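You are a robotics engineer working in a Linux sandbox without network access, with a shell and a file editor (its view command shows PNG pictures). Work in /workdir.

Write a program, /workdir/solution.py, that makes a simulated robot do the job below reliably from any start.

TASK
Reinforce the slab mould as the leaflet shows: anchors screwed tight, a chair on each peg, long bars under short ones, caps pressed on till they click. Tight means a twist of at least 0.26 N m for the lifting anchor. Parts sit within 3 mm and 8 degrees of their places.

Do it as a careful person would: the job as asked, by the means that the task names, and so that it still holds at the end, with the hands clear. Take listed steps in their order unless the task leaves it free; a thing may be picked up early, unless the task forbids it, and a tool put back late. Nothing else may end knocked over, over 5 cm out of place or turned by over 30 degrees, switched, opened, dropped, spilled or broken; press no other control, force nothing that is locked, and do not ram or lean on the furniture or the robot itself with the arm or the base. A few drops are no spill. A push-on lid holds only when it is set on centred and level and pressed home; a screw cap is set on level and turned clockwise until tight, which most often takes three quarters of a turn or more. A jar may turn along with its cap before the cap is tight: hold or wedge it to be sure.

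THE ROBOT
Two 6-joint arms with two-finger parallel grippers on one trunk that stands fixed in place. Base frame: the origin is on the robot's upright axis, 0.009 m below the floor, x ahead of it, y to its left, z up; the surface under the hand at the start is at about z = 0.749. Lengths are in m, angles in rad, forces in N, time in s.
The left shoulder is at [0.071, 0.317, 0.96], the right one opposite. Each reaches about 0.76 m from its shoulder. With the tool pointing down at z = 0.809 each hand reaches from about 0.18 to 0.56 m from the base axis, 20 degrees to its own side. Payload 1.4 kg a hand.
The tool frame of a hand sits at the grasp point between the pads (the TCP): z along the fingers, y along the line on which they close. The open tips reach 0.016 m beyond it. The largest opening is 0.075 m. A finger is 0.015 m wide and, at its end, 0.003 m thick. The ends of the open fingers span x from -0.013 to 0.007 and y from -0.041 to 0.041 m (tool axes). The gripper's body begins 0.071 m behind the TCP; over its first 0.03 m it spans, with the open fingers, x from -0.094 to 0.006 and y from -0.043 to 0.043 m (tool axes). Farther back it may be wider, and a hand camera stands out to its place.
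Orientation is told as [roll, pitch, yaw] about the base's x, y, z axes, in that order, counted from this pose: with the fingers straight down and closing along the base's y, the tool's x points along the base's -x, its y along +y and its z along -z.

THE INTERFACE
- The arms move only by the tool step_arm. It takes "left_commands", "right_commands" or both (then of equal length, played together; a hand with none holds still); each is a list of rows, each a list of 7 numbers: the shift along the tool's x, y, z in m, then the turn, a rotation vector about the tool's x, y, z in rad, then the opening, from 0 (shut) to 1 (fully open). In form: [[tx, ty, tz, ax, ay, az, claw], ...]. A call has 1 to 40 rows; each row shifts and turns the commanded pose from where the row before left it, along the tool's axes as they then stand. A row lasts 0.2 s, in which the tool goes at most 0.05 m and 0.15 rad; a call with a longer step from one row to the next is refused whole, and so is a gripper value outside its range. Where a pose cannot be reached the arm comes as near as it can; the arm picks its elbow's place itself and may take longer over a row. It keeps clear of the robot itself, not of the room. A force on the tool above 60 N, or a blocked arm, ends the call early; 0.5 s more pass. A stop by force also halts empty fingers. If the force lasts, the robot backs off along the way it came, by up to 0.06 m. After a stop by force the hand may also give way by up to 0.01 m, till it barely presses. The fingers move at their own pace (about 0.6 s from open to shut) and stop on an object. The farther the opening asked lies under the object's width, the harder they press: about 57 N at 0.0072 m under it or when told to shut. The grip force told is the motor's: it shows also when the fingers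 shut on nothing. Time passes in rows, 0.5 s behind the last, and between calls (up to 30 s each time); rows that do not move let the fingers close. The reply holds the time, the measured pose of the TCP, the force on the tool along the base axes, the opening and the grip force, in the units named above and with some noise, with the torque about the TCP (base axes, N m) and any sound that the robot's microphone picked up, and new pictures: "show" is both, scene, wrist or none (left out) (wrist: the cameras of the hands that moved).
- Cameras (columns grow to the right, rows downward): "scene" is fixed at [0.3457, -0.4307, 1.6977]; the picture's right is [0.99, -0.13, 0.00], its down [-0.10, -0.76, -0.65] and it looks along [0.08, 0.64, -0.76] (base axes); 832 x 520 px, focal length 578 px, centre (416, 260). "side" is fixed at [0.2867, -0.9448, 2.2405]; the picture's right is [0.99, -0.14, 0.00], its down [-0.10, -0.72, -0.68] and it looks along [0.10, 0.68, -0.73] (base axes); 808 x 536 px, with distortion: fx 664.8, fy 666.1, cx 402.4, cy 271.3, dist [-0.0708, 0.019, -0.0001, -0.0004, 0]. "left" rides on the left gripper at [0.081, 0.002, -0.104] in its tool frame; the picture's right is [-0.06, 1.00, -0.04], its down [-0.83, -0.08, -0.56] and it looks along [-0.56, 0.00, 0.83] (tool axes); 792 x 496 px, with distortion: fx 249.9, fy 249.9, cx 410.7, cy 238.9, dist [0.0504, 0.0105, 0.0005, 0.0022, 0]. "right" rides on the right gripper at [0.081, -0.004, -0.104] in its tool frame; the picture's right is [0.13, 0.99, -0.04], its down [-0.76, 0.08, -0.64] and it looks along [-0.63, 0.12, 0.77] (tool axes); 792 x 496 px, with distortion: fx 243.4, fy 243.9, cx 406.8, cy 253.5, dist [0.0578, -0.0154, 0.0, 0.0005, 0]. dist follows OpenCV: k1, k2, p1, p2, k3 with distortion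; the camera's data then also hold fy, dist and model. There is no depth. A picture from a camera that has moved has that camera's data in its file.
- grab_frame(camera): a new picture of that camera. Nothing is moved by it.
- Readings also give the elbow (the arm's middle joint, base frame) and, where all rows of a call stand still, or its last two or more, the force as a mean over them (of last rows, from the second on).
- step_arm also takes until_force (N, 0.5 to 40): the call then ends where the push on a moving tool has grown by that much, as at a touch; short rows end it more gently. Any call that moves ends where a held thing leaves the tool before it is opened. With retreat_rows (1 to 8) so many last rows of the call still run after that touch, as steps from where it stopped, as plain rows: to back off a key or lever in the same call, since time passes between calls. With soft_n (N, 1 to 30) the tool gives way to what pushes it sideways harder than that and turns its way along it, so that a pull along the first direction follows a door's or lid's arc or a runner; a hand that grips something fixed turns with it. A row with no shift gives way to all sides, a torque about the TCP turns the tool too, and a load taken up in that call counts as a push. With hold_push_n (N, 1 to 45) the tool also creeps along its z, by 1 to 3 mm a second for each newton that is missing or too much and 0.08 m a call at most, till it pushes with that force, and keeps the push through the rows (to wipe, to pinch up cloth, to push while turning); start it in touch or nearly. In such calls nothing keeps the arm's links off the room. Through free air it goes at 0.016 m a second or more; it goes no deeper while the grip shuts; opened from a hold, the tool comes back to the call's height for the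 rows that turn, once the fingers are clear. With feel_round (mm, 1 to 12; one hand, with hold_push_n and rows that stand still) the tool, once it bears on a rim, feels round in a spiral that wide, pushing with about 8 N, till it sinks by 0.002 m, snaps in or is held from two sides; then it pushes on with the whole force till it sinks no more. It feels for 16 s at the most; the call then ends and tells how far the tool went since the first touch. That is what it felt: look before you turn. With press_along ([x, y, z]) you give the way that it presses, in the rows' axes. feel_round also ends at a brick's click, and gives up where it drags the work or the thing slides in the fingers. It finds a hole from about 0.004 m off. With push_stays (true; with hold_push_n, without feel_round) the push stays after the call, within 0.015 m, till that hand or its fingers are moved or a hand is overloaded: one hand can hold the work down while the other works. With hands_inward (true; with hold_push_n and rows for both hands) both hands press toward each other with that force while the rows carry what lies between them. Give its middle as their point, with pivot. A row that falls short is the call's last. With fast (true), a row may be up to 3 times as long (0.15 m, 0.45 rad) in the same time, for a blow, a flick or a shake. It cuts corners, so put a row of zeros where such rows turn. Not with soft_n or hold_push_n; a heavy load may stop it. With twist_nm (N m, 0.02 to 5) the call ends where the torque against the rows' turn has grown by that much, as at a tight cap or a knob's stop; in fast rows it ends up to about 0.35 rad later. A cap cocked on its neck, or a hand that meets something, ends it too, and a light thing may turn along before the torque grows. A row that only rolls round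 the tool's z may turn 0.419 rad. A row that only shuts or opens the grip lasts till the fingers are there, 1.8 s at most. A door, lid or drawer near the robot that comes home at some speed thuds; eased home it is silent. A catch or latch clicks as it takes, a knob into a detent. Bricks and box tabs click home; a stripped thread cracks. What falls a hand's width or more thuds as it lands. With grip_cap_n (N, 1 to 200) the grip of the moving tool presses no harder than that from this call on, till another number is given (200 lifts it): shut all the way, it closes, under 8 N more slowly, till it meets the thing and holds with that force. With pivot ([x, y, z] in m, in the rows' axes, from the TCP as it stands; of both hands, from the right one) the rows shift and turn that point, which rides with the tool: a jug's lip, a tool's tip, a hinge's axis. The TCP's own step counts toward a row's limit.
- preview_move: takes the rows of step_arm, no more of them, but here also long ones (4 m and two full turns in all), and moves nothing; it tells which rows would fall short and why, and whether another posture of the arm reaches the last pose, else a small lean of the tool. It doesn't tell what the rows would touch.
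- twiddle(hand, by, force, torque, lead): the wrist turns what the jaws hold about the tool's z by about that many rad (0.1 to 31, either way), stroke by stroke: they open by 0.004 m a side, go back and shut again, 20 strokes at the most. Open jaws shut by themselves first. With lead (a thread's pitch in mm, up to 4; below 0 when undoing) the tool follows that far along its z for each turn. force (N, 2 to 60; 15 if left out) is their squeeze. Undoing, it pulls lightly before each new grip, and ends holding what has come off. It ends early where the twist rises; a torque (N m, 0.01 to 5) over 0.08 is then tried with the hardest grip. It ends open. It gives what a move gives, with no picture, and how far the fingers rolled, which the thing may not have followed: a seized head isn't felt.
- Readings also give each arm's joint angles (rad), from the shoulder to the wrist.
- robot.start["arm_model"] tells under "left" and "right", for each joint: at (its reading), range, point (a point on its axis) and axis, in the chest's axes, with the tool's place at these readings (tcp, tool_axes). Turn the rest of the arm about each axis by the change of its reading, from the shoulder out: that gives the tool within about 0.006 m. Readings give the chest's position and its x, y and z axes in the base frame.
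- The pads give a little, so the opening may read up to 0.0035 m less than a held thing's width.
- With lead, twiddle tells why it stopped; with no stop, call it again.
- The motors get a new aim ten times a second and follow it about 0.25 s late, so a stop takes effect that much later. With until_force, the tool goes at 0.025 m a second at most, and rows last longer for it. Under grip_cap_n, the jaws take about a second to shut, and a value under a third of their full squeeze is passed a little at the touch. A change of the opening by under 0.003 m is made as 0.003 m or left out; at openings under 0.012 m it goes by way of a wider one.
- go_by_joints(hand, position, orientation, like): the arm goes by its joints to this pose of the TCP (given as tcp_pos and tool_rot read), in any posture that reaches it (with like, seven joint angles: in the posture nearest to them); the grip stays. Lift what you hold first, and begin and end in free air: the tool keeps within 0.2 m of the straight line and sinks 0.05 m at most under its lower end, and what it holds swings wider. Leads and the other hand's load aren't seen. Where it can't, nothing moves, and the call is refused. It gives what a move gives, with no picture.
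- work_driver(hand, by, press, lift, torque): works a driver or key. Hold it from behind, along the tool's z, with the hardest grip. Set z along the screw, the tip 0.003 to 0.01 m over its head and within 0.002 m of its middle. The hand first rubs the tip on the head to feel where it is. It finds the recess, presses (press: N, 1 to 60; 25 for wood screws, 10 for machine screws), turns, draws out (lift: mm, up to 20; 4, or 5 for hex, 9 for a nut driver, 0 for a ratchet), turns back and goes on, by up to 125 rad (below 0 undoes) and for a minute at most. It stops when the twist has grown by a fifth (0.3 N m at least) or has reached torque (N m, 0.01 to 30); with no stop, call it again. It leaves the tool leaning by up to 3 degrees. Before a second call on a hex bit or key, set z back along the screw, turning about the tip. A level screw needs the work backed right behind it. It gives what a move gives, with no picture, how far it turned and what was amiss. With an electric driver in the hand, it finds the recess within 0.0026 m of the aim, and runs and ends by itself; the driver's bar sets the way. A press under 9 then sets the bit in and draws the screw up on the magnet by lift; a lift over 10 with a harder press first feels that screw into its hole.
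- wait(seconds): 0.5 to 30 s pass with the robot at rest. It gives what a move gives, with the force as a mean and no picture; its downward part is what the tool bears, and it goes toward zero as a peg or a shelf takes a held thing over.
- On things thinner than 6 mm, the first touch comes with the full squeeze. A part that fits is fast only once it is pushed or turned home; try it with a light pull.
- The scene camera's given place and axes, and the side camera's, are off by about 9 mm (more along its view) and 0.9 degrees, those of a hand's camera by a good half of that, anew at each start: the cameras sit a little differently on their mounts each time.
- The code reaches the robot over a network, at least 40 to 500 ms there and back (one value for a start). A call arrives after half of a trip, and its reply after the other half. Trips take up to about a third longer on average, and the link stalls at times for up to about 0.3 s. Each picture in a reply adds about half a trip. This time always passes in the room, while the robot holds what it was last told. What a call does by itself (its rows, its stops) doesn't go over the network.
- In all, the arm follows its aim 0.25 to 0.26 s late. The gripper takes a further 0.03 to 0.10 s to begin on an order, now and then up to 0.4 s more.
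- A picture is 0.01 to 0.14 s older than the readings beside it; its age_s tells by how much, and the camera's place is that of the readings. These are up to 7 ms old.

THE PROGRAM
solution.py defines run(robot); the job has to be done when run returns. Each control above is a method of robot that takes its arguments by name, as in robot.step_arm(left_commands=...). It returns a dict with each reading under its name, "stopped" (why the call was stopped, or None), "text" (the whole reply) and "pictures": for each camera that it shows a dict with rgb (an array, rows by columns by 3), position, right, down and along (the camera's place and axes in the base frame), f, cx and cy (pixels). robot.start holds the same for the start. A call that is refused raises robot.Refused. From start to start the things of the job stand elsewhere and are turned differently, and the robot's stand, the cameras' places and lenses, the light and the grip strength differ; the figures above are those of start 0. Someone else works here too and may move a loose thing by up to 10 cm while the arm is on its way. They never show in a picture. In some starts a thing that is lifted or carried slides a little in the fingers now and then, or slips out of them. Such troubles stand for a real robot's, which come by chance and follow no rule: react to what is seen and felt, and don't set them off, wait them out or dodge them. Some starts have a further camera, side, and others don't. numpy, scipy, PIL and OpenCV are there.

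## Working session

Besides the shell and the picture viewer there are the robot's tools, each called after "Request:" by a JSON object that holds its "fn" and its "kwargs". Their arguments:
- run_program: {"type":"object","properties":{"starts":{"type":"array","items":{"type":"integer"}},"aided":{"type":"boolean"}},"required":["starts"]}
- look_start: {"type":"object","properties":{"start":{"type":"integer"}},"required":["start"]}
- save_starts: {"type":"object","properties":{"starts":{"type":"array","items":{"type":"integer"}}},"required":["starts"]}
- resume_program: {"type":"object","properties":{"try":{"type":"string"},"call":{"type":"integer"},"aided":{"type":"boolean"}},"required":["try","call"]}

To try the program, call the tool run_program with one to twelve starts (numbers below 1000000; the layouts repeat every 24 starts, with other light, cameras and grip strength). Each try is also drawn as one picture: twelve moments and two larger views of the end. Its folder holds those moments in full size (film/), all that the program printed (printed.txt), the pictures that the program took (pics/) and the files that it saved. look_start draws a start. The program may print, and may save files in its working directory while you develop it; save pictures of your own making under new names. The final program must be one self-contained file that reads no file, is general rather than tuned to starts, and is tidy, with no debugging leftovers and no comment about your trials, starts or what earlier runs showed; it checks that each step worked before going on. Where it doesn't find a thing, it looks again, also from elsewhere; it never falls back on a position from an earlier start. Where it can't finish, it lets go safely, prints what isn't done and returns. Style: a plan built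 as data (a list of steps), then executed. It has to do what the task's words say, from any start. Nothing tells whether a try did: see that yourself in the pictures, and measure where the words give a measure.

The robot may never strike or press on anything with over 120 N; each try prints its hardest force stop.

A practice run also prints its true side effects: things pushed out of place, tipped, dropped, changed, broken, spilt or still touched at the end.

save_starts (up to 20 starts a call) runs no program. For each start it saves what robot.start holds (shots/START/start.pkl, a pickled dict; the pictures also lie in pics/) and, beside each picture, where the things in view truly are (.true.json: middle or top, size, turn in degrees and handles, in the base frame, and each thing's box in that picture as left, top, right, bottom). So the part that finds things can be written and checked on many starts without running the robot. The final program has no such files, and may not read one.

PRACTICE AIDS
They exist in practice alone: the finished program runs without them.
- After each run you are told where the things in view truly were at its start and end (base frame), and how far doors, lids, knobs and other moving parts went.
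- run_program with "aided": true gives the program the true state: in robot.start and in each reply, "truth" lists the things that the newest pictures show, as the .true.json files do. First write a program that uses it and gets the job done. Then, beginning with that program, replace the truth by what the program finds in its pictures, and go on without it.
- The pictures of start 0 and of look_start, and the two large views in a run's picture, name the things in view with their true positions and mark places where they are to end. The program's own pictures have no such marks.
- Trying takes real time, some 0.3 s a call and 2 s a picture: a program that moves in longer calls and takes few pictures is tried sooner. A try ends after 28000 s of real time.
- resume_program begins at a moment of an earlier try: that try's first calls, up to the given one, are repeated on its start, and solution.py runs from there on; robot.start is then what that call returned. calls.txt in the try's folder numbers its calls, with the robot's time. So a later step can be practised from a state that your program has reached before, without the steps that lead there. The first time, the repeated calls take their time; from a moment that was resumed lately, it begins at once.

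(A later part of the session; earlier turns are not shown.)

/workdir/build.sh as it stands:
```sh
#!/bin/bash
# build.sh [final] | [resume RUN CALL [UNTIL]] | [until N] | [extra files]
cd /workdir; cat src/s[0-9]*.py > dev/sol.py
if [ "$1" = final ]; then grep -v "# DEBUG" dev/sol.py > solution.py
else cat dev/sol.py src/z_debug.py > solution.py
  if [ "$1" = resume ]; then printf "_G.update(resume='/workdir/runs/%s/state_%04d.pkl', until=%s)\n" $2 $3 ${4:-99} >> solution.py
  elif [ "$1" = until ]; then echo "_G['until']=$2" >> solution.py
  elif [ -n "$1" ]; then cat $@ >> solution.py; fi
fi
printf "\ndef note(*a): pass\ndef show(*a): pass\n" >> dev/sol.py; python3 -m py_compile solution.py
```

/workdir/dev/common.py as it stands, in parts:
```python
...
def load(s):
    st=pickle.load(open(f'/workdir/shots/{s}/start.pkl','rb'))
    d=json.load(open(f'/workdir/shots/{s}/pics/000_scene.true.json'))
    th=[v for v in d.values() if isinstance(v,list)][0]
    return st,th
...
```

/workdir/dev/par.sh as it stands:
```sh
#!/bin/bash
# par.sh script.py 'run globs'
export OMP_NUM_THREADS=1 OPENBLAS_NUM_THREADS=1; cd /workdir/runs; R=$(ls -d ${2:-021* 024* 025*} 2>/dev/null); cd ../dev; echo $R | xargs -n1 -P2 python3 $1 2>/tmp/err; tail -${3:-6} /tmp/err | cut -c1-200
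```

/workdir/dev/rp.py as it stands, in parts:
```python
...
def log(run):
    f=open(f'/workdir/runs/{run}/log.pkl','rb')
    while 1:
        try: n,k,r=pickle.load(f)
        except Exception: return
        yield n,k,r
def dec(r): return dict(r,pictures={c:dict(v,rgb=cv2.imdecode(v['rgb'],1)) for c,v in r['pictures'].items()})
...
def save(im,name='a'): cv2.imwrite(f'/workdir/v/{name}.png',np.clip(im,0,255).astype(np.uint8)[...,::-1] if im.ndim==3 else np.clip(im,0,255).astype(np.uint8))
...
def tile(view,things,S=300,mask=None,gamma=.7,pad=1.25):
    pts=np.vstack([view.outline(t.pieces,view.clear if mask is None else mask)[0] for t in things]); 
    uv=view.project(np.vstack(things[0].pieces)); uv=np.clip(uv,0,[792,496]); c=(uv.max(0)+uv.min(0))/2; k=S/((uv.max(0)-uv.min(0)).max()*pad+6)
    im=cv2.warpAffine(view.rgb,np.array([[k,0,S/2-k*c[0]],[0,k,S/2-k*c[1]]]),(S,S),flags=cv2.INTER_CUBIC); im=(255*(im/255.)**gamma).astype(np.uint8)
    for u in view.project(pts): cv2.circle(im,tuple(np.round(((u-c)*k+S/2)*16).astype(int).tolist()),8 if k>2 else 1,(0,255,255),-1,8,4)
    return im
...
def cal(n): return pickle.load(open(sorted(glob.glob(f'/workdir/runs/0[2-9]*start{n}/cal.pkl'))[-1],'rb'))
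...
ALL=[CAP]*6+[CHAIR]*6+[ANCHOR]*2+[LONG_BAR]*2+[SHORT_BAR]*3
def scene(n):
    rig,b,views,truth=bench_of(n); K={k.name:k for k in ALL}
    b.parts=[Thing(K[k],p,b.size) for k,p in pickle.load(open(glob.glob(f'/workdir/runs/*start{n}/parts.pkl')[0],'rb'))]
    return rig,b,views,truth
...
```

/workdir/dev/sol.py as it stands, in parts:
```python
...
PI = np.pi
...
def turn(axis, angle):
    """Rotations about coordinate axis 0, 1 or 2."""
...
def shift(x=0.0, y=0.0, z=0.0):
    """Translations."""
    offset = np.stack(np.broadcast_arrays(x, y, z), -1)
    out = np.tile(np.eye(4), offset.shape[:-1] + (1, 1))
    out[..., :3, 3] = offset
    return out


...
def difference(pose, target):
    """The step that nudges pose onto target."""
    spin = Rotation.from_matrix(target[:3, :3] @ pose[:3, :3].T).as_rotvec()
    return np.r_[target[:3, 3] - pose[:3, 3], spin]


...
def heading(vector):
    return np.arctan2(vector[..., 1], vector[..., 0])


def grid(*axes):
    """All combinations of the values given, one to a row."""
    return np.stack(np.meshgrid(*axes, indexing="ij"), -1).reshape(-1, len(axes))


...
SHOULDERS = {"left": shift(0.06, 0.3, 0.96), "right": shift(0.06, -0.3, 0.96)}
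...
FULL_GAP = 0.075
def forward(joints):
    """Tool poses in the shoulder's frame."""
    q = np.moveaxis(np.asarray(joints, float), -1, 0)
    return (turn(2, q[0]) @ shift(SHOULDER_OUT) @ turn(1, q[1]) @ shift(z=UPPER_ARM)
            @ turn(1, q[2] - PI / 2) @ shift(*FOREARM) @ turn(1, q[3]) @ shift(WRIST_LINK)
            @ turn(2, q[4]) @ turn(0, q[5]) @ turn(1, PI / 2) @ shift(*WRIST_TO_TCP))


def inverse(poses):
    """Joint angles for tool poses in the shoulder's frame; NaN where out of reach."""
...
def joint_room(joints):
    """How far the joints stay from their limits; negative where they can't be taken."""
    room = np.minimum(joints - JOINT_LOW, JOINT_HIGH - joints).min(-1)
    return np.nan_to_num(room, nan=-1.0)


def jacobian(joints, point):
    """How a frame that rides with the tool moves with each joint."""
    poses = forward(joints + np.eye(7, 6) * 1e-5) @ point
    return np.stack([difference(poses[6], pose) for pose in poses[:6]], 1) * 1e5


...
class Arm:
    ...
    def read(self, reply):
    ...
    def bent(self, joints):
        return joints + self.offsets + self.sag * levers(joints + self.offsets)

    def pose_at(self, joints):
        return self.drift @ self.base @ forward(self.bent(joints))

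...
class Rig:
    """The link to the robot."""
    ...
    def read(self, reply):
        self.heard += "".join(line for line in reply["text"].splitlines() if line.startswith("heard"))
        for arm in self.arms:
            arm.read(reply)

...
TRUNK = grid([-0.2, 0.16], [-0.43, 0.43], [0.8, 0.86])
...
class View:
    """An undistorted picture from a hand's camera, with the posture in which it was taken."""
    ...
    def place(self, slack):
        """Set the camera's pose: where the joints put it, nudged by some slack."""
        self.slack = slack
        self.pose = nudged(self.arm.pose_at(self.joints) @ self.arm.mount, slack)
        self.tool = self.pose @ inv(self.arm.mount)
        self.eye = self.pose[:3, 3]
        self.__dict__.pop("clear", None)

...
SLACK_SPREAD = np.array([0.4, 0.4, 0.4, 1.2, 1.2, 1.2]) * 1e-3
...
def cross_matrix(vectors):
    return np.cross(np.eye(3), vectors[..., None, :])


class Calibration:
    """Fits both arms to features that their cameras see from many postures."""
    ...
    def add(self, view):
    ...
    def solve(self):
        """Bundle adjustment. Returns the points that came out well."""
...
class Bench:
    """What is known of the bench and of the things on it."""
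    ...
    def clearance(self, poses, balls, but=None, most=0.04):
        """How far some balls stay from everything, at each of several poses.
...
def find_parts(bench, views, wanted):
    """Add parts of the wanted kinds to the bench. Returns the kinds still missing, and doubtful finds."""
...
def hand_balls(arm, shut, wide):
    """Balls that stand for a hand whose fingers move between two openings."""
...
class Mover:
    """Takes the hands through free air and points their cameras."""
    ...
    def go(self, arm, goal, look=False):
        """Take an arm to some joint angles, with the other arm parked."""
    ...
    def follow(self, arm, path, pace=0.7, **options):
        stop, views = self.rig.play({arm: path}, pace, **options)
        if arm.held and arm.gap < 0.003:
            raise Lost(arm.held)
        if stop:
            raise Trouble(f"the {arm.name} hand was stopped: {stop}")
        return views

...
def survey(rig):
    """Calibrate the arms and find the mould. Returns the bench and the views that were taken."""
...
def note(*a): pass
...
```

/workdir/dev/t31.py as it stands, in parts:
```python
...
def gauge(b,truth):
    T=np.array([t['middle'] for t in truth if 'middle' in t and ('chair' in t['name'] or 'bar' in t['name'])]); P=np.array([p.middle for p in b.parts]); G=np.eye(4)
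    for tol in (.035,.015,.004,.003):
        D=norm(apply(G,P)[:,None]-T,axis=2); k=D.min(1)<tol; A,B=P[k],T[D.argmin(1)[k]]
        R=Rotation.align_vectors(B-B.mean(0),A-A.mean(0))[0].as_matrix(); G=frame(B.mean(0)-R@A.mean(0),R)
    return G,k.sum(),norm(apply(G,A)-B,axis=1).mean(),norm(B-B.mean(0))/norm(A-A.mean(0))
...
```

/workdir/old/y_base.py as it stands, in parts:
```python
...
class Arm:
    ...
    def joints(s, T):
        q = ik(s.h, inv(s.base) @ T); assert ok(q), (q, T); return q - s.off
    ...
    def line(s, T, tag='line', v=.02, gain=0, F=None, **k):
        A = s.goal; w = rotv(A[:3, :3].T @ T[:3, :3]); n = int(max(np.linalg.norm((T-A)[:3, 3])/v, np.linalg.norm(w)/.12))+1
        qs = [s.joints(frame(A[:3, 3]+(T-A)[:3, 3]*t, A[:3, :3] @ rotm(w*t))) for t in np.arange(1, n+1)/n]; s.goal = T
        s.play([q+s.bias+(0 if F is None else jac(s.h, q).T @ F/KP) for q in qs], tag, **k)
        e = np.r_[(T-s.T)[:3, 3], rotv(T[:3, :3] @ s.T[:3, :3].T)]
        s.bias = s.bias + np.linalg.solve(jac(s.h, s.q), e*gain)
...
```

```bash
cd /workdir/dev && python3 - <<'EOF'
from rp import *
rig,b,views,truth=cal(258); print(type(truth),len(truth), truth[0] if truth else None); print(set(t.get('name',t.get('what')) for t in truth))
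EOF
cat t14.py | head -20
```

```text
<class 'list'> 16 {'name': 'bar chair', 'centre': [0.526, -0.127, 0.762], 'size': [0.039, 0.039, 0.044], 'yaw': 60.0, 'tilt': 0, 'foot_top_z': [0.74, 0.785]}
{'long ribbed bar', 'bar chair', 'chair cap', 'short ribbed bar'}
from rp import *
ALL=[CAP]*6+[CHAIR]*6+[ANCHOR]*2+[LONG_BAR]*2+[SHORT_BAR]*3
for n in sys.argv[1:]:
    rig,b,views,truth=bench_of(n[-3:]); t=time.time(); w,d=find_parts(b,views,ALL)
    f=lambda F:' '.join(f'{f.kind.name[:2]}{int(np.arccos(f.axis[2])/1.4)}:{f.match:.2f}/{f.seen}' for f in F)
    print(n[-3:],round(time.time()-t),[k.name for k in w],f([min([p for p in b.parts if p.kind is k],key=lambda p:p.match) for k in (CAP,CHAIR,LONG_BAR,SHORT_BAR)]+[p for p in b.parts if p.kind is ANCHOR]),'|',f(d[:2]))
    pickle.dump([(p.kind.name,p.pose) for p in b.parts],open(f'../runs/{n}/parts.pkl','wb'))
```

```bash
cd /workdir/dev && sed -i "s/t\['middle'\] for t in truth if 'middle' in t/t['centre'] for t in truth if 'centre' in t/" t31.py && python3 t31.py 258l 248l 246r 240r
```

```text
258l 16 0.0009848493318813764 0.9974972187516944 bases [array([ 15.,   2.,  -2.,  -1., -13.,  -8.]), array([  6.,   1.,   0.,   4., -20.,  -8.])] mount [ 1.  3.  3.  1.  1. -1.]
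   [-0.02  0.01  1.7   1.44 -0.   -0.01] [ 0  0  3 -6 61 43] [ 0  0  0  0 -2 -1] [0.29 0.29 1.01]
   [-0.77  0.77  1.23  0.99  0.01  0.73] [-9 12 -3 -3 73 43] [0 0 0 0 1 0] [0.41 0.01 0.86]
   [-0.19  0.75  1.22  1.   -0.4   1.27] [-4  5 -2 -6 84 40] [ 0  0  0  0 -1  0] [0.52 0.18 0.87]
   [ 0.51  0.79  0.71  1.3   0.24 -1.59] [ -3  -7  -8 -28  66  36] [-2 -1 -1  0  0 -2] [0.53 0.56 0.99]
   [-0.5   0.79  0.7   1.3  -0.24  1.6 ] [ -8   6  -9 -11  84  35] [-1 -3 -1 -1  0 -4] [0.53 0.05 1.  ]
   [-0.32  1.06  0.67  1.08 -0.05 -0.61] [ -9  -3  -6 -15  81  28] [ -7  -8  -1  -1   5 -12] [0.57 0.1  0.87]
   [0.18 0.84 0.66 1.1  0.28 1.73] [ -5  -5 -14 -30  69  24] [-3 -4 -1  0  2 -9] [0.61 0.49 1.03]
   [-0.29  1.1   0.54  1.14  0.15  0.64] [-12  -6  -9 -19  78  24] [ -7 -10  -2  -3   9 -15] [0.61 0.19 0.89]
   [0.06 1.26 0.47 1.18 0.4  1.28] [-13 -10 -10 -15  67  21] [ -9 -10  -4   3  10 -18] [0.61 0.44 0.85]
248l 16 0.0010570535039319002 0.9970756554133056 bases [array([ 20.,   3.,  -3.,  -6., -13., -17.]), array([  5.,  -3.,  -1.,   3., -19., -17.])] mount [-10.  -6.   5.   0.  -4.  -6.]
   [ 0.89  0.06  1.69  1.35 -0.2   1.49] [ -6 -15  -5 -23  92 -28] [ 0  0  0  1  2 -1] [0.24 0.53 0.99]
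   [-0.18  0.44  1.32  0.83  0.44  1.49] [  4   5 -12  -6 105 -29] [ 0  0  1  0 -3  0] [0.56 0.32 1.03]
   [-0.65  0.64  1.24  1.09 -0.03 -1.68] [ -9  13  -6  -5  92 -28] [0 0 0 0 2 1] [ 0.41 -0.03  0.92]
   [ 0.31  0.9   0.91  0.82 -0.24  1.58] [ -6  -5 -15  -4  99 -32] [-5  0  0  2  4 -4] [0.63 0.49 0.91]
   [0.05 0.6  0.9  1.18 0.11 1.75] [ -1   0 -13  -9 102 -33] [-2  0  0 -1  2 -2] [0.58 0.39 1.05]
   [-0.93  0.98  0.84  0.96  0.16  1.56] [-10  16 -11   2 100 -30] [ 0  0  0  0 -1 -1] [ 0.46 -0.12  0.89]
   [ 0.51  0.78  0.72  1.29  0.24 -1.59] [-10  -8 -12 -13 114 -29] [-5  1  0  5  8  1] [0.52 0.56 0.99]
   [-0.5   0.8   0.68  1.31 -0.24  1.6 ] [-11   4 -11  -1  93 -31] [-5 -6 -1  0  6 -3] [0.53 0.05 1.  ]
   [-0.51  1.13  0.55  1.42 -0.18  0.33] [-16   3  -1 -10  89 -30] [-10  -9  -1  -1   5  -3] [0.47 0.05 0.86]
246r 16 0.0009785975664911967 0.997439671505208 bases [array([  0.,   1.,  -1.,  -1., -27., -17.]), array([-15.,  -1.,   3.,  -1., -20., -17.])] mount [-9. -3. 12. -2. -0.  5.]
   [ 0.    0.01  1.7   1.42 -0.    0.01] [  0  -1   2  -2 -71  14] [ 0  0  0 -2  0 -1] [ 0.29 -0.3   1.01]
   [-0.09  0.37  1.58  1.4   0.1  -0.99] [  2  -2   0   4 -76  15] [ 0  0  0  0 -2  0] [ 0.35 -0.35  0.94]
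   [ 0.36  0.51  1.37  1.19 -0.4  -1.89] [ -1   6   6  -3 -60  15] [0 0 0 0 1 0] [ 0.5  -0.25  0.96]
   [0.76 0.88 0.77 1.27 0.04 1.82] [  1  10   4 -17 -58  15] [ 0  0  0 -1  0 -1] [0.41 0.1  0.94]
   [ 0.75  1.08  0.76  0.76  0.04 -1.14] [  0  10   7 -19 -56  16] [ 0  1  1  1 -3  2] [0.53 0.09 0.86]
   [ 0.51  0.8   0.68  1.32  0.24 -1.59] [  1   7   8 -16 -63  14] [ 0  0  0  0 -1  0] [ 0.53 -0.04  0.99]
   [-0.5   0.8   0.68  1.32 -0.24  1.59] [  1  -7   7   9 -57  16] [0 0 0 2 0 1] [ 0.53 -0.55  0.99]
   [ 0.37  1.05  0.54  1.07  0.08 -1.63] [  3  10   4 -14 -57  20] [ 5  4 -6 -1  1  6] [ 0.64 -0.11  0.94]
   [0.83 1.21 0.49 0.71 0.46 1.23] [  0  10   0 -19 -52  17] [ 3 -1 -3  6  3  8] [0.41 0.25 0.92]
240r 15 0.0006549846128853411 0.9989225769267873 bases [array([-11.,  -6.,   3.,   0.,  -4.,  -1.]), array([-11.,  -3.,   0.,   3., -26.,  -0.])] mount [ 1.  8. -5.  5.  2.  4.]
   [-0.    0.01  1.7   1.42 -0.   -0.  ] [  0  -2   0  -6 -55 -32] [ 0  0  0 -1  0  0] [ 0.29 -0.3   1.01]
   [1.29 0.36 1.33 1.15 0.01 1.87] [  6  11  -2 -22 -33 -33] [ 0  0  0  0 -1  0] [0.14 0.14 1.01]
   [ 0.85  0.72  1.31  0.69  0.39 -1.85] [ -2   5   2 -16 -26 -33] [ 0  0  0  0  0 -1] [0.4  0.13 0.88]
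   [0.83 1.03 0.77 1.29 0.36 1.67] [  2   4  -3 -30 -32 -32] [ 0 -1  0 -1 -1 -1] [0.34 0.15 0.89]
   [-0.51  0.79  0.7   1.31 -0.24  1.59] [  3  -7   4  22 -50 -31] [0 0 0 0 0 0] [ 0.53 -0.56  1.  ]
   [ 0.51  0.79  0.69  1.32  0.23 -1.59] [ -2   3   4 -10 -37 -34] [ 0  0  0  0 -1 -1] [ 0.52 -0.05  0.99]
   [ 0.58  1.03  0.6   0.8  -0.06 -1.57] [ -5   6   5   6 -40 -27] [ 0  0  0  0 -1  1] [0.63 0.01 0.96]
   [ 0.94  1.23  0.52  0.67 -0.03  1.45] [ -2   9   0  -1 -30 -24] [-1  1 -1  1  1  4] [0.43 0.27 0.88]
   [ 0.77  1.33  0.38  0.98 -0.42 -1.75] [  0   9  -3  -1 -46 -21] [ 5  2 -7  4  7  6] [0.58 0.06 0.86]
```

```bash
cd /workdir/dev && cat > t32.py <<'EOF'
from rp import *
from t31 import gauge
np.set_printoptions(precision=3)
def table(name,a,V,G):
    P=inv(G)@SHOULDERS[a.name]; W=1/SLACK_SPREAD
    def dirs(psi):
        return np.array([difference(a.pose_at(v.joints)@a.mount,P@turn(2,psi)@forward(a.bent(v.joints))@a.mount) for v in V])
    S=np.array([v.slack for v in V])
    def ks(psi):
        D=dirs(psi)*W; k=np.clip((D*S*W).sum(1)/(D*D).sum(1),0,1); return k,norm(S*W-k[:,None]*D,axis=1)
    psis=np.arange(-.06,.06,.002); psi=psis[np.argmin([(ks(p)[1]**2).sum() for p in psis])]; k,res=ks(psi); out=[]
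    for v,kk,r in zip(V,k,res):
        q=a.bent(v.joints); T=inv(P@turn(2,psi))@a.base@forward(q); full=inverse(T)-q
        J=jacobian(q,np.eye(4)); e=difference(forward(q),T); lin=np.linalg.solve(J,e)
        qt=q+np.nan_to_num(full)*(1-kk)
        out.append((name,kk,r,q[2],full[2],lin[2],norm(lin),np.linalg.svd(J)[1][-1],psi))
    return out
R=[]
for n in range(240,264):
    rig,b,views,truth=scene(n); G=gauge(b,truth)[0]
    for a in rig.arms: R+=table(f'{n}{a.name[0]}',a,[v for v in views if v.arm is a],G)
arms,c=pickle.load(open('/tmp/c_032_start270.pkl','rb')); rig,b,views,truth=scene(246); G=gauge(b,truth)[0]@rig.arms[1].base@inv(arms[1].base)
R+=table('270r',arms[1],[v for v,n in zip(c.views,c.stats[2]) if v.arm is arms[1] and n>20],G)
pickle.dump(R,open('/tmp/R.pkl','wb'))
im=np.full((420,1260,3),255,np.uint8)
for j,(col,sc) in enumerate([(4,.5),(5,.9),(3,2)]):
    cv2.line(im,(j*420+210,0),(j*420+210,420),(200,200,200))
    for t in np.arange(-10,11)*.1: cv2.line(im,(int(j*420+210+t/sc*200),0),(int(j*420+210+t/sc*200),420),(230,230,230)) if abs(t)<=sc and t else 0
    for r in R:
        if np.isfinite(r[col]): cv2.circle(im,(int(j*420+210+np.clip(r[col]/sc,-1,1)*200),int(400-r[1]*380)),2,(255,0,0) if r[0]=='270r' else (0,150,0) if r[0]=='258l' else (0,0,255) if r[0]=='248l' else (0,0,0),-1)
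save(im)
for r in sorted(R,key=lambda r:r[5]):
    if r[1]>.25 and r[3]<.8 or abs(r[5])>.2: print(r[0],np.array(r[1:]))
EOF
python3 t32.py
```

```text
258l [ 0.762  2.232  0.472    nan -0.488  0.593  0.023 -0.032]
248l [ 0.628  3.357  0.552    nan -0.371  0.452  0.032 -0.022]
258l [ 0.59   2.323  0.54     nan -0.324  0.393  0.03  -0.032]
255r [ 0.534  2.378  0.63     nan -0.279  0.34   0.039 -0.016]
248l [ 0.288  5.76   0.718    nan -0.248  0.303  0.048 -0.022]
258l [ 0.442  2.363  0.667    nan -0.231  0.281  0.043 -0.032]
258l [ 0.326  2.186  0.656    nan -0.229  0.276  0.042 -0.032]
248l [ 0.402  1.461  0.686    nan -0.223  0.274  0.045 -0.022]
248l [ 0.258  3.663  0.911 -0.262 -0.212  0.255  0.067 -0.022]
255r [ 0.379  2.163  0.697 -0.332 -0.21   0.257  0.046 -0.016]
257l [ 0.305  4.461  0.563    nan -0.207  0.247  0.033 -0.028]
255r [ 0.381  3.165  0.704 -0.334 -0.204  0.256  0.047 -0.016]
244r [ 0.287  3.647  0.584    nan -0.194  0.23   0.035  0.018]
253r [ 0.281  4.283  0.532    nan -0.173  0.211  0.03  -0.006]
241r [0.03  2.601 0.681 0.162 0.201 0.26  0.045 0.012]
260r [0.    1.429 0.51  0.152 0.207 0.263 0.028 0.024]
240r [0.021 1.486 0.602 0.167 0.213 0.272 0.037 0.02 ]
270r [0.156 3.235 0.725 0.179 0.215 0.273 0.049 0.004]
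240r [0.105 4.767 0.529 0.169 0.223 0.282 0.03  0.02 ]
242r [0.146 1.011 0.606 0.177 0.226 0.286 0.037 0.008]
254r [ 0.057  1.424  0.479  0.167  0.228  0.284  0.024 -0.016]
254r [ 0.111  0.875  0.482  0.173  0.238  0.296  0.025 -0.016]
270r [0.144 3.954 0.67  0.193 0.24  0.302 0.044 0.004]
270r [0.222 1.942 0.638 0.202 0.257 0.322 0.04  0.004]
251r [0.13  1.816 0.467 0.175 0.26  0.325 0.023 0.026]
270r [0.235 2.486 0.51  0.201 0.28  0.349 0.028 0.004]
246r [0.349 4.036 0.495 0.218 0.316 0.394 0.026 0.004]
246r [0.341 6.923 0.54  0.232 0.33  0.413 0.031 0.004]
270r [0.463 5.326 0.533 0.252 0.367 0.458 0.03  0.004]
270r [0.508 2.486 0.476 0.282 0.456 0.566 0.024 0.004]
240r [0.384 3.393 0.388 0.259 0.498 0.619 0.015 0.02 ]
270r [0.537 2.806 0.454 0.298 0.514 0.637 0.022 0.004]
270r [0.636 2.114 0.378 0.344 0.786 0.97  0.014 0.004]
270r [0.622 3.264 0.346 0.37  1.03  1.269 0.011 0.004]
```

View /workdir/v/a.png

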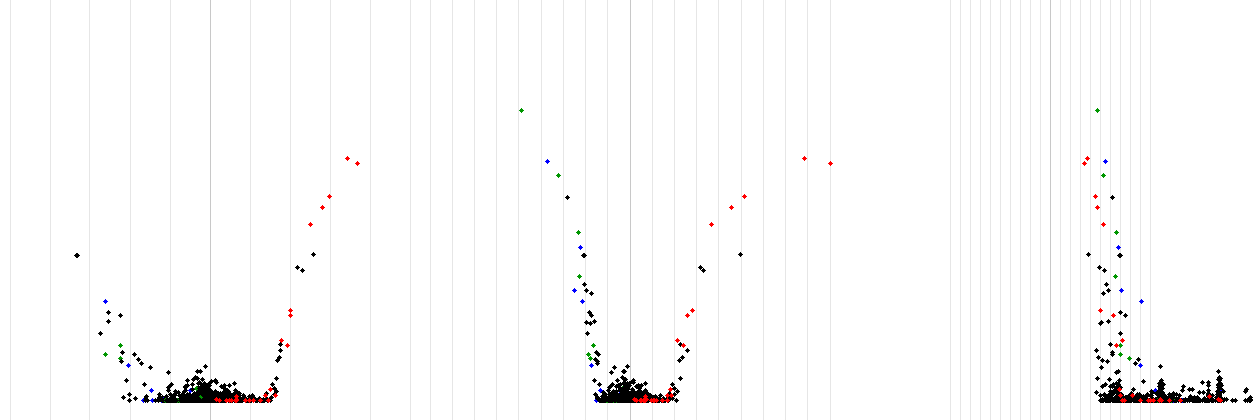

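```bash
cd /workdir && cat > dev/x_sweep.py <<'EOF'
def _run(robot):
    rig = Rig(robot); bench, views = survey(rig); m = Mover(rig, bench); note('SWEEP')
    for arm in rig.arms:
        done = 0
        for swing in np.array([0.7, 0.0, -0.6, 1.1, 0.35, -0.3, -0.9]) * (1 if arm.name == 'right' else -1):
            Q = np.array([[swing, 1.22 - 0.49 * (e - 0.24) - 0.1 * (e - 0.24) ** 2, e, 1.4 - 0.35 * e, 0, 0] for e in (1.15, 0.95, 0.8, 0.68, 0.58, 0.5, 0.43, 0.37, 0.32, 0.27)])
            if bench.clearance(arm.pose_at(Q), hand_balls(arm, 0, FULL_GAP)).min() < 0.035 or done == 2: continue
            done += 1
            try:
                m.go(arm, Q[0], look=True)
                for q in Q[1:]: m.follow(arm, [q], look=True)
            except Trouble as t: note('TROUBLE', t)
EOF
./build.sh dev/x_sweep.py
```

```text
(no output)
```

Request:
{"fn": "run_program", "kwargs": {"starts": [246,248,258]}}

```text
start 246: the program ran to its end; ended at 318 s after 98 calls; force stops 0; side effects: none; picture: runs/033_start246/film.png
truly, at the start (base frame, m): bar chair middle [0.359, -0.312, 0.757], turned 60.0 degrees; bar chair middle [0.615, -0.14, 0.757], turned 66.0 degrees; bar chair middle [0.425, -0.363, 0.757], turned 71.0 degrees; bar chair middle [0.692, -0.142, 0.757], turned -22.0 degrees; bar chair middle [0.38, -0.205, 0.757], turned 130.0 degrees; bar chair middle [0.542, -0.258, 0.757], turned 10.0 degrees; short ribbed bar middle [0.484, 0.566, 0.754], turned -95.0 degrees; short ribbed bar middle [0.481, 0.528, 0.754], turned -95.0 degrees; short ribbed bar middle [0.478, 0.489, 0.754], turned -95.0 degrees; long ribbed bar middle [0.474, 0.45, 0.754], turned -95.0 degrees; long ribbed bar middle [0.471, 0.41, 0.754],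 turned -95.0 degrees; chair cap middle [0.495, -0.09, 0.742], turned 93.0 degrees; chair cap middle [0.311, -0.034, 0.742], turned 176.0 degrees; chair cap middle [0.434, -0.115, 0.742], turned 11.0 degrees; chair cap middle [0.364, -0.077, 0.742], turned -125.0 degrees; chair cap middle [0.272, 0.272, 0.742], turned 133.0 degrees
truly, at the end (base frame, m): bar chair middle [0.359, -0.312, 0.757], turned 60.0 degrees; bar chair middle [0.615, -0.14, 0.757], turned 66.0 degrees; bar chair middle [0.425, -0.363, 0.757], turned 71.0 degrees; bar chair middle [0.692, -0.142, 0.757], turned -22.0 degrees; bar chair middle [0.38, -0.205, 0.757], turned 130.0 degrees; bar chair middle [0.542, -0.258, 0.757], turned 10.0 degrees; short ribbed bar middle [0.484, 0.566, 0.754], turned -95.0 degrees; short ribbed bar middle [0.481, 0.528, 0.754], turned -95.0 degrees; short ribbed bar middle [0.478, 0.489, 0.754], turned -95.0 degrees; long ribbed bar middle [0.474, 0.45, 0.754], turned -95.0 degrees; long ribbed bar middle [0.471, 0.41, 0.754], turned -95.0 degrees; chair cap middle [0.495, -0.09, 0.742], turned 93.0 degrees; chair cap middle [0.311, -0.034, 0.742], turned 176.0 degrees; chair cap middle [0.434, -0.115, 0.742], turned 11.0 degrees; chair cap middle [0.364, -0.077, 0.742], turned -125.0 degrees; chair cap middle [0.272, 0.272, 0.742], turned 133.0 degrees

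start 248: the program ran to its end; ended at 348 s after 97 calls; force stops 0; side effects: none; picture: runs/033_start248/film.png
truly, at the start (base frame, m): bar chair middle [0.292, -0.242, 0.765], turned 39.0 degrees; bar chair middle [0.734, -0.204, 0.765], turned 112.0 degrees; bar chair middle [0.615, -0.355, 0.765], turned 47.0 degrees; bar chair middle [0.473, -0.284, 0.765], turned 167.0 degrees; bar chair middle [0.392, -0.407, 0.765], turned 61.0 degrees; bar chair middle [0.369, -0.324, 0.765], turned -167.0 degrees; short ribbed bar middle [0.457, 0.409, 0.762], turned -92.0 degrees; short ribbed bar middle [0.456, 0.371, 0.762], turned -92.0 degrees; short ribbed bar middle [0.455, 0.33, 0.762], turned -92.0 degrees; long ribbed bar middle [0.453, 0.288, 0.762], turned -92.0 degrees; long ribbed bar middle [0.452, 0.248, 0.762], turned -92.0 degrees; chair cap middle [0.49, -0.414, 0.749], turned 79.0 degrees; chair cap middle [0.641, -0.193, 0.749], turned -136.0 degrees; chair cap middle [0.709, -0.442, 0.749], turned 80.0 degrees; chair cap middle [0.391, -0.232, 0.749], turned 148.0 degrees; chair cap middle [0.478, -0.476, 0.749], turned 99.0 degrees
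truly, at the end (base frame, m): bar chair middle [0.292, -0.242, 0.765], turned 39.0 degrees; bar chair middle [0.734, -0.204, 0.765], turned 112.0 degrees; bar chair middle [0.615, -0.355, 0.765], turned 47.0 degrees; bar chair middle [0.473, -0.284, 0.765], turned 167.0 degrees; bar chair middle [0.392, -0.407, 0.765], turned 61.0 degrees; bar chair middle [0.369, -0.324, 0.765], turned -167.0 degrees; short ribbed bar middle [0.457, 0.409, 0.762], turned -92.0 degrees; short ribbed bar middle [0.456, 0.371, 0.762], turned -92.0 degrees; short ribbed bar middle [0.455, 0.33, 0.762], turned -92.0 degrees; long ribbed bar middle [0.453, 0.288, 0.762], turned -92.0 degrees; long ribbed bar middle [0.452, 0.248, 0.762], turned -92.0 degrees; chair cap middle [0.49, -0.414, 0.749], turned 79.0 degrees; chair cap middle [0.641, -0.193, 0.749], turned -136.0 degrees; chair cap middle [0.709, -0.442, 0.749], turned 80.0 degrees; chair cap middle [0.391, -0.232, 0.749], turned 148.0 degrees; chair cap middle [0.478, -0.476, 0.749], turned 99.0 degrees

start 258: the program ran to its end; ended at 287 s after 93 calls; force stops 0; side effects: none; picture: runs/033_start258/film.png
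truly, at the start (base frame, m): bar chair middle [0.526, -0.127, 0.762], turned 60.0 degrees; bar chair middle [0.4, -0.109, 0.762], turned -178.0 degrees; bar chair middle [0.675, -0.013, 0.762], turned -165.0 degrees; bar chair middle [0.438, -0.333, 0.762], turned -75.0 degrees; bar chair middle [0.334, -0.201, 0.762], turned -75.0 degrees; bar chair middle [0.798, -0.244, 0.762], turned 112.0 degrees; short ribbed bar middle [0.612, 0.563, 0.745], turned -98.0 degrees; short ribbed bar middle [0.524, 0.495, 0.76], turned -99.0 degrees; short ribbed bar middle [0.512, 0.453, 0.76], turned -92.0 degrees; long ribbed bar middle [0.51, 0.413, 0.76], turned -92.0 degrees; long ribbed bar middle [0.548, 0.333, 0.745], turned -87.0 degrees; chair cap middle [0.422, -0.213, 0.748], turned 23.0 degrees; chair cap middle [0.31, -0.322, 0.748], turned 168.0 degrees; chair cap middle [0.7, -0.172, 0.748], turned 35.0 degrees; chair cap middle [0.576, -0.341, 0.748], turned 156.0 degrees; chair cap middle [0.323, 0.073, 0.748], turned 104.0 degrees
truly, at the end (base frame, m): bar chair middle [0.526, -0.127, 0.762], turned 60.0 degrees; bar chair middle [0.4, -0.109, 0.762], turned -178.0 degrees; bar chair middle [0.675, -0.013, 0.762], turned -165.0 degrees; bar chair middle [0.438, -0.333, 0.762], turned -75.0 degrees; bar chair middle [0.334, -0.201, 0.762], turned -75.0 degrees; bar chair middle [0.798, -0.244, 0.762], turned 112.0 degrees; short ribbed bar middle [0.612, 0.563, 0.745], turned -98.0 degrees; short ribbed bar middle [0.524, 0.495, 0.76], turned -99.0 degrees; short ribbed bar middle [0.512, 0.453, 0.76], turned -92.0 degrees; long ribbed bar middle [0.51, 0.413, 0.76], turned -92.0 degrees; long ribbed bar middle [0.548, 0.333, 0.745], turned -87.0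 degrees; chair cap middle [0.422, -0.213, 0.748], turned 23.0 degrees; chair cap middle [0.31, -0.322, 0.748], turned 168.0 degrees; chair cap middle [0.7, -0.172, 0.748], turned 35.0 degrees; chair cap middle [0.576, -0.341, 0.748], turned 156.0 degrees; chair cap middle [0.323, 0.073, 0.748], turned 104.0 degrees
```

```bash
cd /workdir/dev && cat > t33.py <<'EOF'
from rp import *
from t31 import gauge
def load(run,last=9999):
    views=[]
    for i,(n,k,r) in enumerate(log(run)):
        if i>last: break
        if not isinstance(r,dict): continue
        if i==0: rig=Rig(type('R',(),{'start':dec(r)})); rig.robot=None; continue
        rig.read(r)
        for a in rig.arms:
            if a.name in r['pictures']: v=View(a,dec(r)['pictures'][a.name]); v.call=i; views.append(v)
    return rig,views
if __name__=='__main__':
    run=sys.argv[1]; rig,views=load(run); pr=Calibration.prior
    def prior(s):
        P=pr(s)
        for i,v in enumerate(s.views):
            if v.joints[2]<.95 and len(s.views)>18: P[48+6*i:54+6*i,48+6*i:54+6*i]=np.diag((20*SLACK_SPREAD)**-2)
        return P
    Calibration.prior=prior; sol.BASE_SPREAD=np.array([10,5,3,20,20,2])*1e-3
    c=Calibration(rig.arms,views[:18]); c.solve()
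    for v in views[18:]: v.place(np.zeros(6)); c.add(v)
    pts=c.solve(); b=Bench(c.views,pts); find_parts(b,c.views[:34],ALL); G=gauge(b,cal(run[-3:])[3]); print(run,G[1:],len(views),difference(shift(*TRUNK.mean(0)),G[0]@b.trunk.pose)*1e3)
    pickle.dump((rig,c,G),open(f'/tmp/sw_{run[-3:]}.pkl','wb'))
EOF
./par.sh t33.py '033*'; cat > t34.py <<'EOF'
from rp import *
np.set_printoptions(precision=3)
for n in (246,248,258):
  rig,c,(G,_,_,sc)=pickle.load(open(f'/tmp/sw_{n}.pkl','rb'))
  for a in rig.arms:
    V=[v for v,m in list(zip(c.views,c.stats[2]))[34:] if v.arm is a and m>25]
    P=inv(G)@SHOULDERS[a.name]; W=1/SLACK_SPREAD; S=np.array([v.slack for v in V])
    def ks(psi):
        D=np.array([difference(a.pose_at(v.joints)@a.mount,P@turn(2,psi)@forward(a.bent(v.joints))@a.mount) for v in V])*W; D[:,:3]*=.3; k=(D*S*W*[.3,.3,.3,1,1,1]).sum(1)/(D*D).sum(1); return k,(S*W*[.3,.3,.3,1,1,1]-k[:,None]*D)
    psis=np.arange(-.06,.06,.002); psi=psis[np.argmin([(ks(p)[1]**2).sum() for p in psis])]; k,res=ks(psi)
    print(n,a.name,psi,(difference(SHOULDERS[a.name],G@a.base)*1e3).round(1),a.offsets*1e3)
    for v,kk,r in list(zip(V,k,res))[:10 if k.max()>.3 else 0]:
        q=a.bent(v.joints); T=inv(P@turn(2,psi))@a.base@forward(q); full=inverse(T)-q
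        lin=np.linalg.solve(jacobian(q,np.eye(4)),difference(forward(q),T)); R=turn(2,q[0])[:3,:3]
        print('  ',np.array([q[0],q[2]-.24,kk,lin[2]*np.sin(q[2]-.24),.15/(1-kk),full[2],lin[2]]),((r/W/[.3,.3,.3,1,1,1]).reshape(2,3)@R*1e3).ravel().round(1))
EOF
python3 t34.py
```

```text
033_start248 (np.int64(16), np.float64(0.0012483357707134758), np.float64(0.9962913073094377)) 74 [ 2.1  -1.84 -5.    0.48  2.85 -0.02]
033_start246 (np.int64(16), np.float64(0.0007119708322246103), np.float64(0.9986427568240537)) 74 [ 2.78 -0.02 -4.74 -0.61  3.   -0.36]
033_start258 (np.int64(16), np.float64(0.0010340145399149818), np.float64(0.9976925578546909)) 74 [18.79  0.48 -4.   -0.13  0.46  6.01]
246 left 0.0020000000000000573 [  0.6   1.7  -2.   -2.6 -25.8  -2.7] [  4.148  14.913  -7.704   8.304  -1.159 -39.386]
246 right 0.01600000000000007 [-16.   -0.4   3.3  -3.4 -15.3  -2.8] [  3.555   7.253  -4.968 -67.934   1.441 -15.124]
   [0.7   0.935 0.021 0.068 0.153 0.08  0.085] [-0.2  0.2  0.1 -0.3 -0.3  0.5]
   [0.7   0.729 0.032 0.073 0.155 0.101 0.11 ] [-0.3  0.8  0.3 -0.4 -0.2  0.7]
   [0.701 0.577 0.07  0.076 0.161 0.124 0.14 ] [-1.1  0.5  0.4 -0.4 -0.2  1.1]
   [0.701 0.463 0.085 0.078 0.164 0.149 0.175] [-0.3  0.8  0.2 -1.9  1.1  1. ]
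   [0.701 0.385 0.232 0.079 0.195 0.171 0.211] [-0.4  1.2 -0.3 -3.   1.7  1.3]
   [0.701 0.337 0.377 0.08  0.241 0.187 0.242] [-1.   1.4  0.4 -3.5  2.6  1.7]
   [0.702 0.247 0.499 0.081 0.3   0.223 0.329] [-0.7  1.2  0.  -5.   2.9  2.2]
   [0.702 0.189 0.619 0.082 0.393 0.256 0.434] [-0.7  1.7 -0.3 -4.4  4.4  1. ]
   [0.702 0.134 0.691 0.081 0.486 0.289 0.608] [-0.3  1.6  0.3 -5.3  4.2  1.7]
   [0.702 0.038 0.191 0.083 0.185 0.367 2.177] [ 5.7  1.2  4.1 -3.4 -0.7  0.9]
248 left 5.551115123125783e-17 [ 19.8   3.   -2.   -6.6 -12.6   0.9] [ -0.067   4.812   1.367  83.989 -12.358  23.209]
   [-0.697  0.937 -0.064 -0.079  0.141 -0.105 -0.098] [-0.  -1.4  0.8 -1.4 -1.3  0.8]
   [-0.697  0.745 -0.046 -0.084  0.143 -0.138 -0.124] [-0.2 -0.3  0.3 -0.2 -0.3  0.7]
   [-0.695  0.58   0.111 -0.087  0.169 -0.194 -0.16 ] [-0.8  1.1  0.3 -0.3  0.6  3.4]
   [-0.695  0.456  0.337 -0.089  0.226 -0.314 -0.203] [-0.5 -0.1  0.7  0.6 -0.3 -1.7]
   [-0.695  0.371  0.483 -0.091  0.29     nan -0.25 ] [-0.4  0.3  0.9  0.4  0.  -2.4]
   [-0.695  0.282  0.62  -0.091  0.395    nan -0.329] [-0.5  0.8  1.  -0.3  0.4 -2.5]
   [-0.695  0.224  0.703 -0.092  0.504    nan -0.414] [-0.6  1.1  1.4 -0.3  0.8  1. ]
   [-0.695  0.172  0.797 -0.093  0.738    nan -0.542] [-0.6  1.6  1.3 -0.   1.2 -0.7]
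   [-0.695  0.087  0.821 -0.093  0.838    nan -1.069] [-2.1  1.3  1.4  0.  -0.2 -1.2]
   [-0.695  0.099  0.767 -0.093  0.644    nan -0.94 ] [-2.2  0.4  1.   0.4 -1.2 -2.3]
248 right -0.023999999999999966 [  4.3  -2.6  -0.    2.2 -18.8   1. ] [ 0.528 13.953 -7.051 27.61  -1.32  35.653]
258 left -0.013999999999999957 [ 15.3   1.6  -2.8  -2.9 -11.2   6. ] [ -2.391   1.993  -2.649  71.465  -6.492 -39.995]
   [-0.701  0.942  0.002 -0.057  0.15  -0.077 -0.071] [ 0.3 -0.1 -0.1 -1.8 -0.   0.4]
   [-0.701  0.746 -0.001 -0.062  0.15  -0.101 -0.091] [-0.1  0.3 -0.  -1.3  0.5  0.4]
   [-0.701  0.588  0.006 -0.064  0.151 -0.137 -0.116] [-0.2  1.  -0.5 -0.2  1.1  0. ]
   [-0.701  0.441 -0.005 -0.066  0.149 -0.212 -0.155] [-1.8  0.9 -0.9 -0.6  2.   1.4]
   [-0.696  0.378  0.169 -0.067  0.18     nan -0.182] [-1.4  1.1 -0.5 -0.3  1.8  0.8]
   [-0.696  0.298  0.479 -0.068  0.288    nan -0.233] [ 0.6  2.2 -0.9 -0.1  1.2 -1.3]
   [-0.696  0.21   0.653 -0.068  0.433    nan -0.328] [ 0.3  2.1 -0.4  1.4  0.7 -1.7]
   [-0.696  0.169  0.758 -0.069  0.621    nan -0.408] [ 0.4  2.4 -0.2  0.7  0.8 -1.9]
   [-0.696  0.142  0.798 -0.069  0.742    nan -0.49 ] [ 0.4  2.8 -1.   0.4  1.5 -1.6]
   [-0.696  0.077  0.806 -0.069  0.771    nan -0.897] [-0.7  2.7 -0.4  0.9  0.9 -1.6]
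258 right -0.011999999999999955 [  6.3   1.1  -0.3   1.5 -20.    6.2] [  5.896  12.214  -1.874  27.29  -30.422 -41.053]
   [ 0.705  0.93   0.024 -0.034  0.154 -0.044 -0.042] [ 0.3  0.4  0.2  1.  -0.2  0.3]
   [ 0.705  0.74   0.02  -0.036  0.153 -0.056 -0.053] [ 0.3  0.3  0.2  1.1 -0.4  0.2]
   [ 0.705  0.588  0.019 -0.037  0.153 -0.072 -0.067] [ 0.7  0.4  0.3  0.3  0.  -0.1]
   [ 0.705  0.427  0.021 -0.038  0.153 -0.106 -0.092] [ 0.3  0.3  0.1 -0.5 -0.2 -0.7]
   [ 0.705  0.355 -0.005 -0.038  0.149 -0.139 -0.111] [-0.  -0.  -0.4 -0.9 -0.4 -0.8]
   [ 0.705  0.274  0.042 -0.039  0.157    nan -0.144] [-0.7  0.2 -0.6 -0.8  1.5  1.1]
   [ 0.706  0.206  0.157 -0.039  0.178    nan -0.19 ] [-1.4  0.4 -1.1 -1.4  1.6  1.1]
   [ 0.71   0.107  0.388 -0.039  0.245    nan -0.366] [-2.  -0.2 -0.7 -1.6  1.6  1.1]
   [ 0.71   0.059  0.378 -0.039  0.241    nan -0.666] [-3.  -0.8 -0.4 -1.6 -0.3 -0.2]
   [ 0.71   0.054  0.314 -0.039  0.219    nan -0.729] [-3.3 -1.  -0.4 -0.8 -2.5 -1.5]
```

```bash
cd /workdir/dev && cat > t35.py <<'EOF'
from rp import *
from t31 import gauge
np.set_printoptions(precision=1)
A={'left':[],'right':[]}
for n in range(240,264):
    rig,b,views,truth=scene(n); G=gauge(b,truth)[0]
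    for a in rig.arms: A[a.name].append((a,G))
for name,L in A.items():
    P=grid(np.arange(.15,.5,.05),np.arange(-.3,.31,.075),[-.2,-.12,-.04,.04],[0,.3,.6]); T=shift(*P[:,:3].T)@turn(2,heading(P))@turn(1,PI-P[:,3]); q=inverse(T); ok=joint_room(q)>-.2; P,T,q=P[ok],T[ok],q[ok]
    E=np.array([(G@a.pose_at(q)-SHOULDERS[name]@T)[:,:3,3] for a,G in L])*1e3
    for k in np.argsort(norm(E.std(0),axis=1))[:4]: print(name,P[k]*100,E[:,k].mean(0),E[:,k].std(0))
    # best rigid fit over a box of postures
    for xr,yr,zr,t in [((.2,.4),.16,(-.21,.05),.0),((.2,.4),.16,(-.21,.05),.3),((.2,.46),.23,(-.21,.05),.3),((.14,.36),.16,(-.21,.05),0),((.14,.36),.08,(-.13,.05),0)]:
        m=(P[:,0]>=xr[0]-1e-6)&(P[:,0]<=xr[1]+1e-6)&(abs(P[:,1])<yr)&(P[:,2]>zr[0])&(P[:,2]<zr[1])&(P[:,3]==t); X=P[m,:3]-P[m,:3].mean(0)
        M=np.concatenate([np.tile(np.eye(3),(m.sum(),1,1)),-cross_matrix(X)],2).reshape(-1,6); F=np.linalg.lstsq(M,E[:,m].reshape(len(L),-1).T,rcond=None)[0]
        print('  ',xr,yr,t,F.mean(1),F.std(1))
EOF
python3 t35.py
```

```text
left [35.  0. -4.  0.] [-0.3  0.2  2. ] [0.4 0.6 0.5]
left [ 35.   0. -12.   0.] [0.1 0.3 2.1] [0.5 0.5 0.5]
left [40.  0. -4.  0.] [-0.3  0.3  1.9] [0.4 0.6 0.5]
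left [ 30.   0. -12.   0.] [0.3 0.2 2.1] [0.5 0.5 0.5]
   (0.2, 0.4) 0.16 0.0 [ 0.4  0.3  1.7  1.5 -4.2 -2.3] [0.5 0.5 0.5 2.5 1.8 5.5]
   (0.2, 0.4) 0.16 0.3 [-0.7  0.3  0.4  1.4 -4.6 -2.2] [0.4 0.5 2.1 2.3 1.9 5.4]
   (0.2, 0.46) 0.23 0.3 [-0.6  0.4  0.1  1.5 -3.6 -2.1] [0.5 0.5 2.1 2.4 1.8 5.2]
   (0.14, 0.36) 0.16 0 [ 0.6  0.2  1.6  1.4 -5.7 -3. ] [0.6 0.6 0.6 2.4 1.9 6.5]
   (0.14, 0.36) 0.08 0 [ 0.   0.1  1.8  1.4 -4.  -1.5] [0.4 0.7 0.5 2.4 1.6 4.5]
right [35.  0. -4.  0.] [ 0.  -0.9  1.6] [0.3 0.7 0.5]
right [ 35.   0. -12.   0.] [ 0.4 -0.8  1.6] [0.4 0.7 0.5]
right [40.  0. -4.  0.] [-0.1 -0.7  1.4] [0.3 0.8 0.5]
right [35.  0.  4.  0.] [-0.3 -1.   1.6] [0.4 0.7 0.5]
   (0.2, 0.4) 0.16 0.0 [ 0.4 -1.   1.3  1.6 -3.9 -0.4] [0.5 0.7 0.6 2.4 2.1 5.2]
   (0.2, 0.4) 0.16 0.3 [-0.6 -1.   1.3  1.5 -4.4 -0.3] [0.5 0.7 2.5 2.3 2.1 5.1]
   (0.2, 0.46) 0.23 0.3 [-0.6 -0.8  0.9  1.5 -3.1 -0.1] [0.7 0.6 2.4 2.3 1.9 4.9]
   (0.14, 0.36) 0.16 0 [ 0.5 -1.1  1.2  1.5 -5.5 -1.1] [0.7 0.8 0.6 2.3 2.2 6.4]
   (0.14, 0.36) 0.08 0 [ 0.2 -1.3  1.5  1.5 -3.5  0.5] [0.4 1.1 0.7 2.3 2.  4.4]
```

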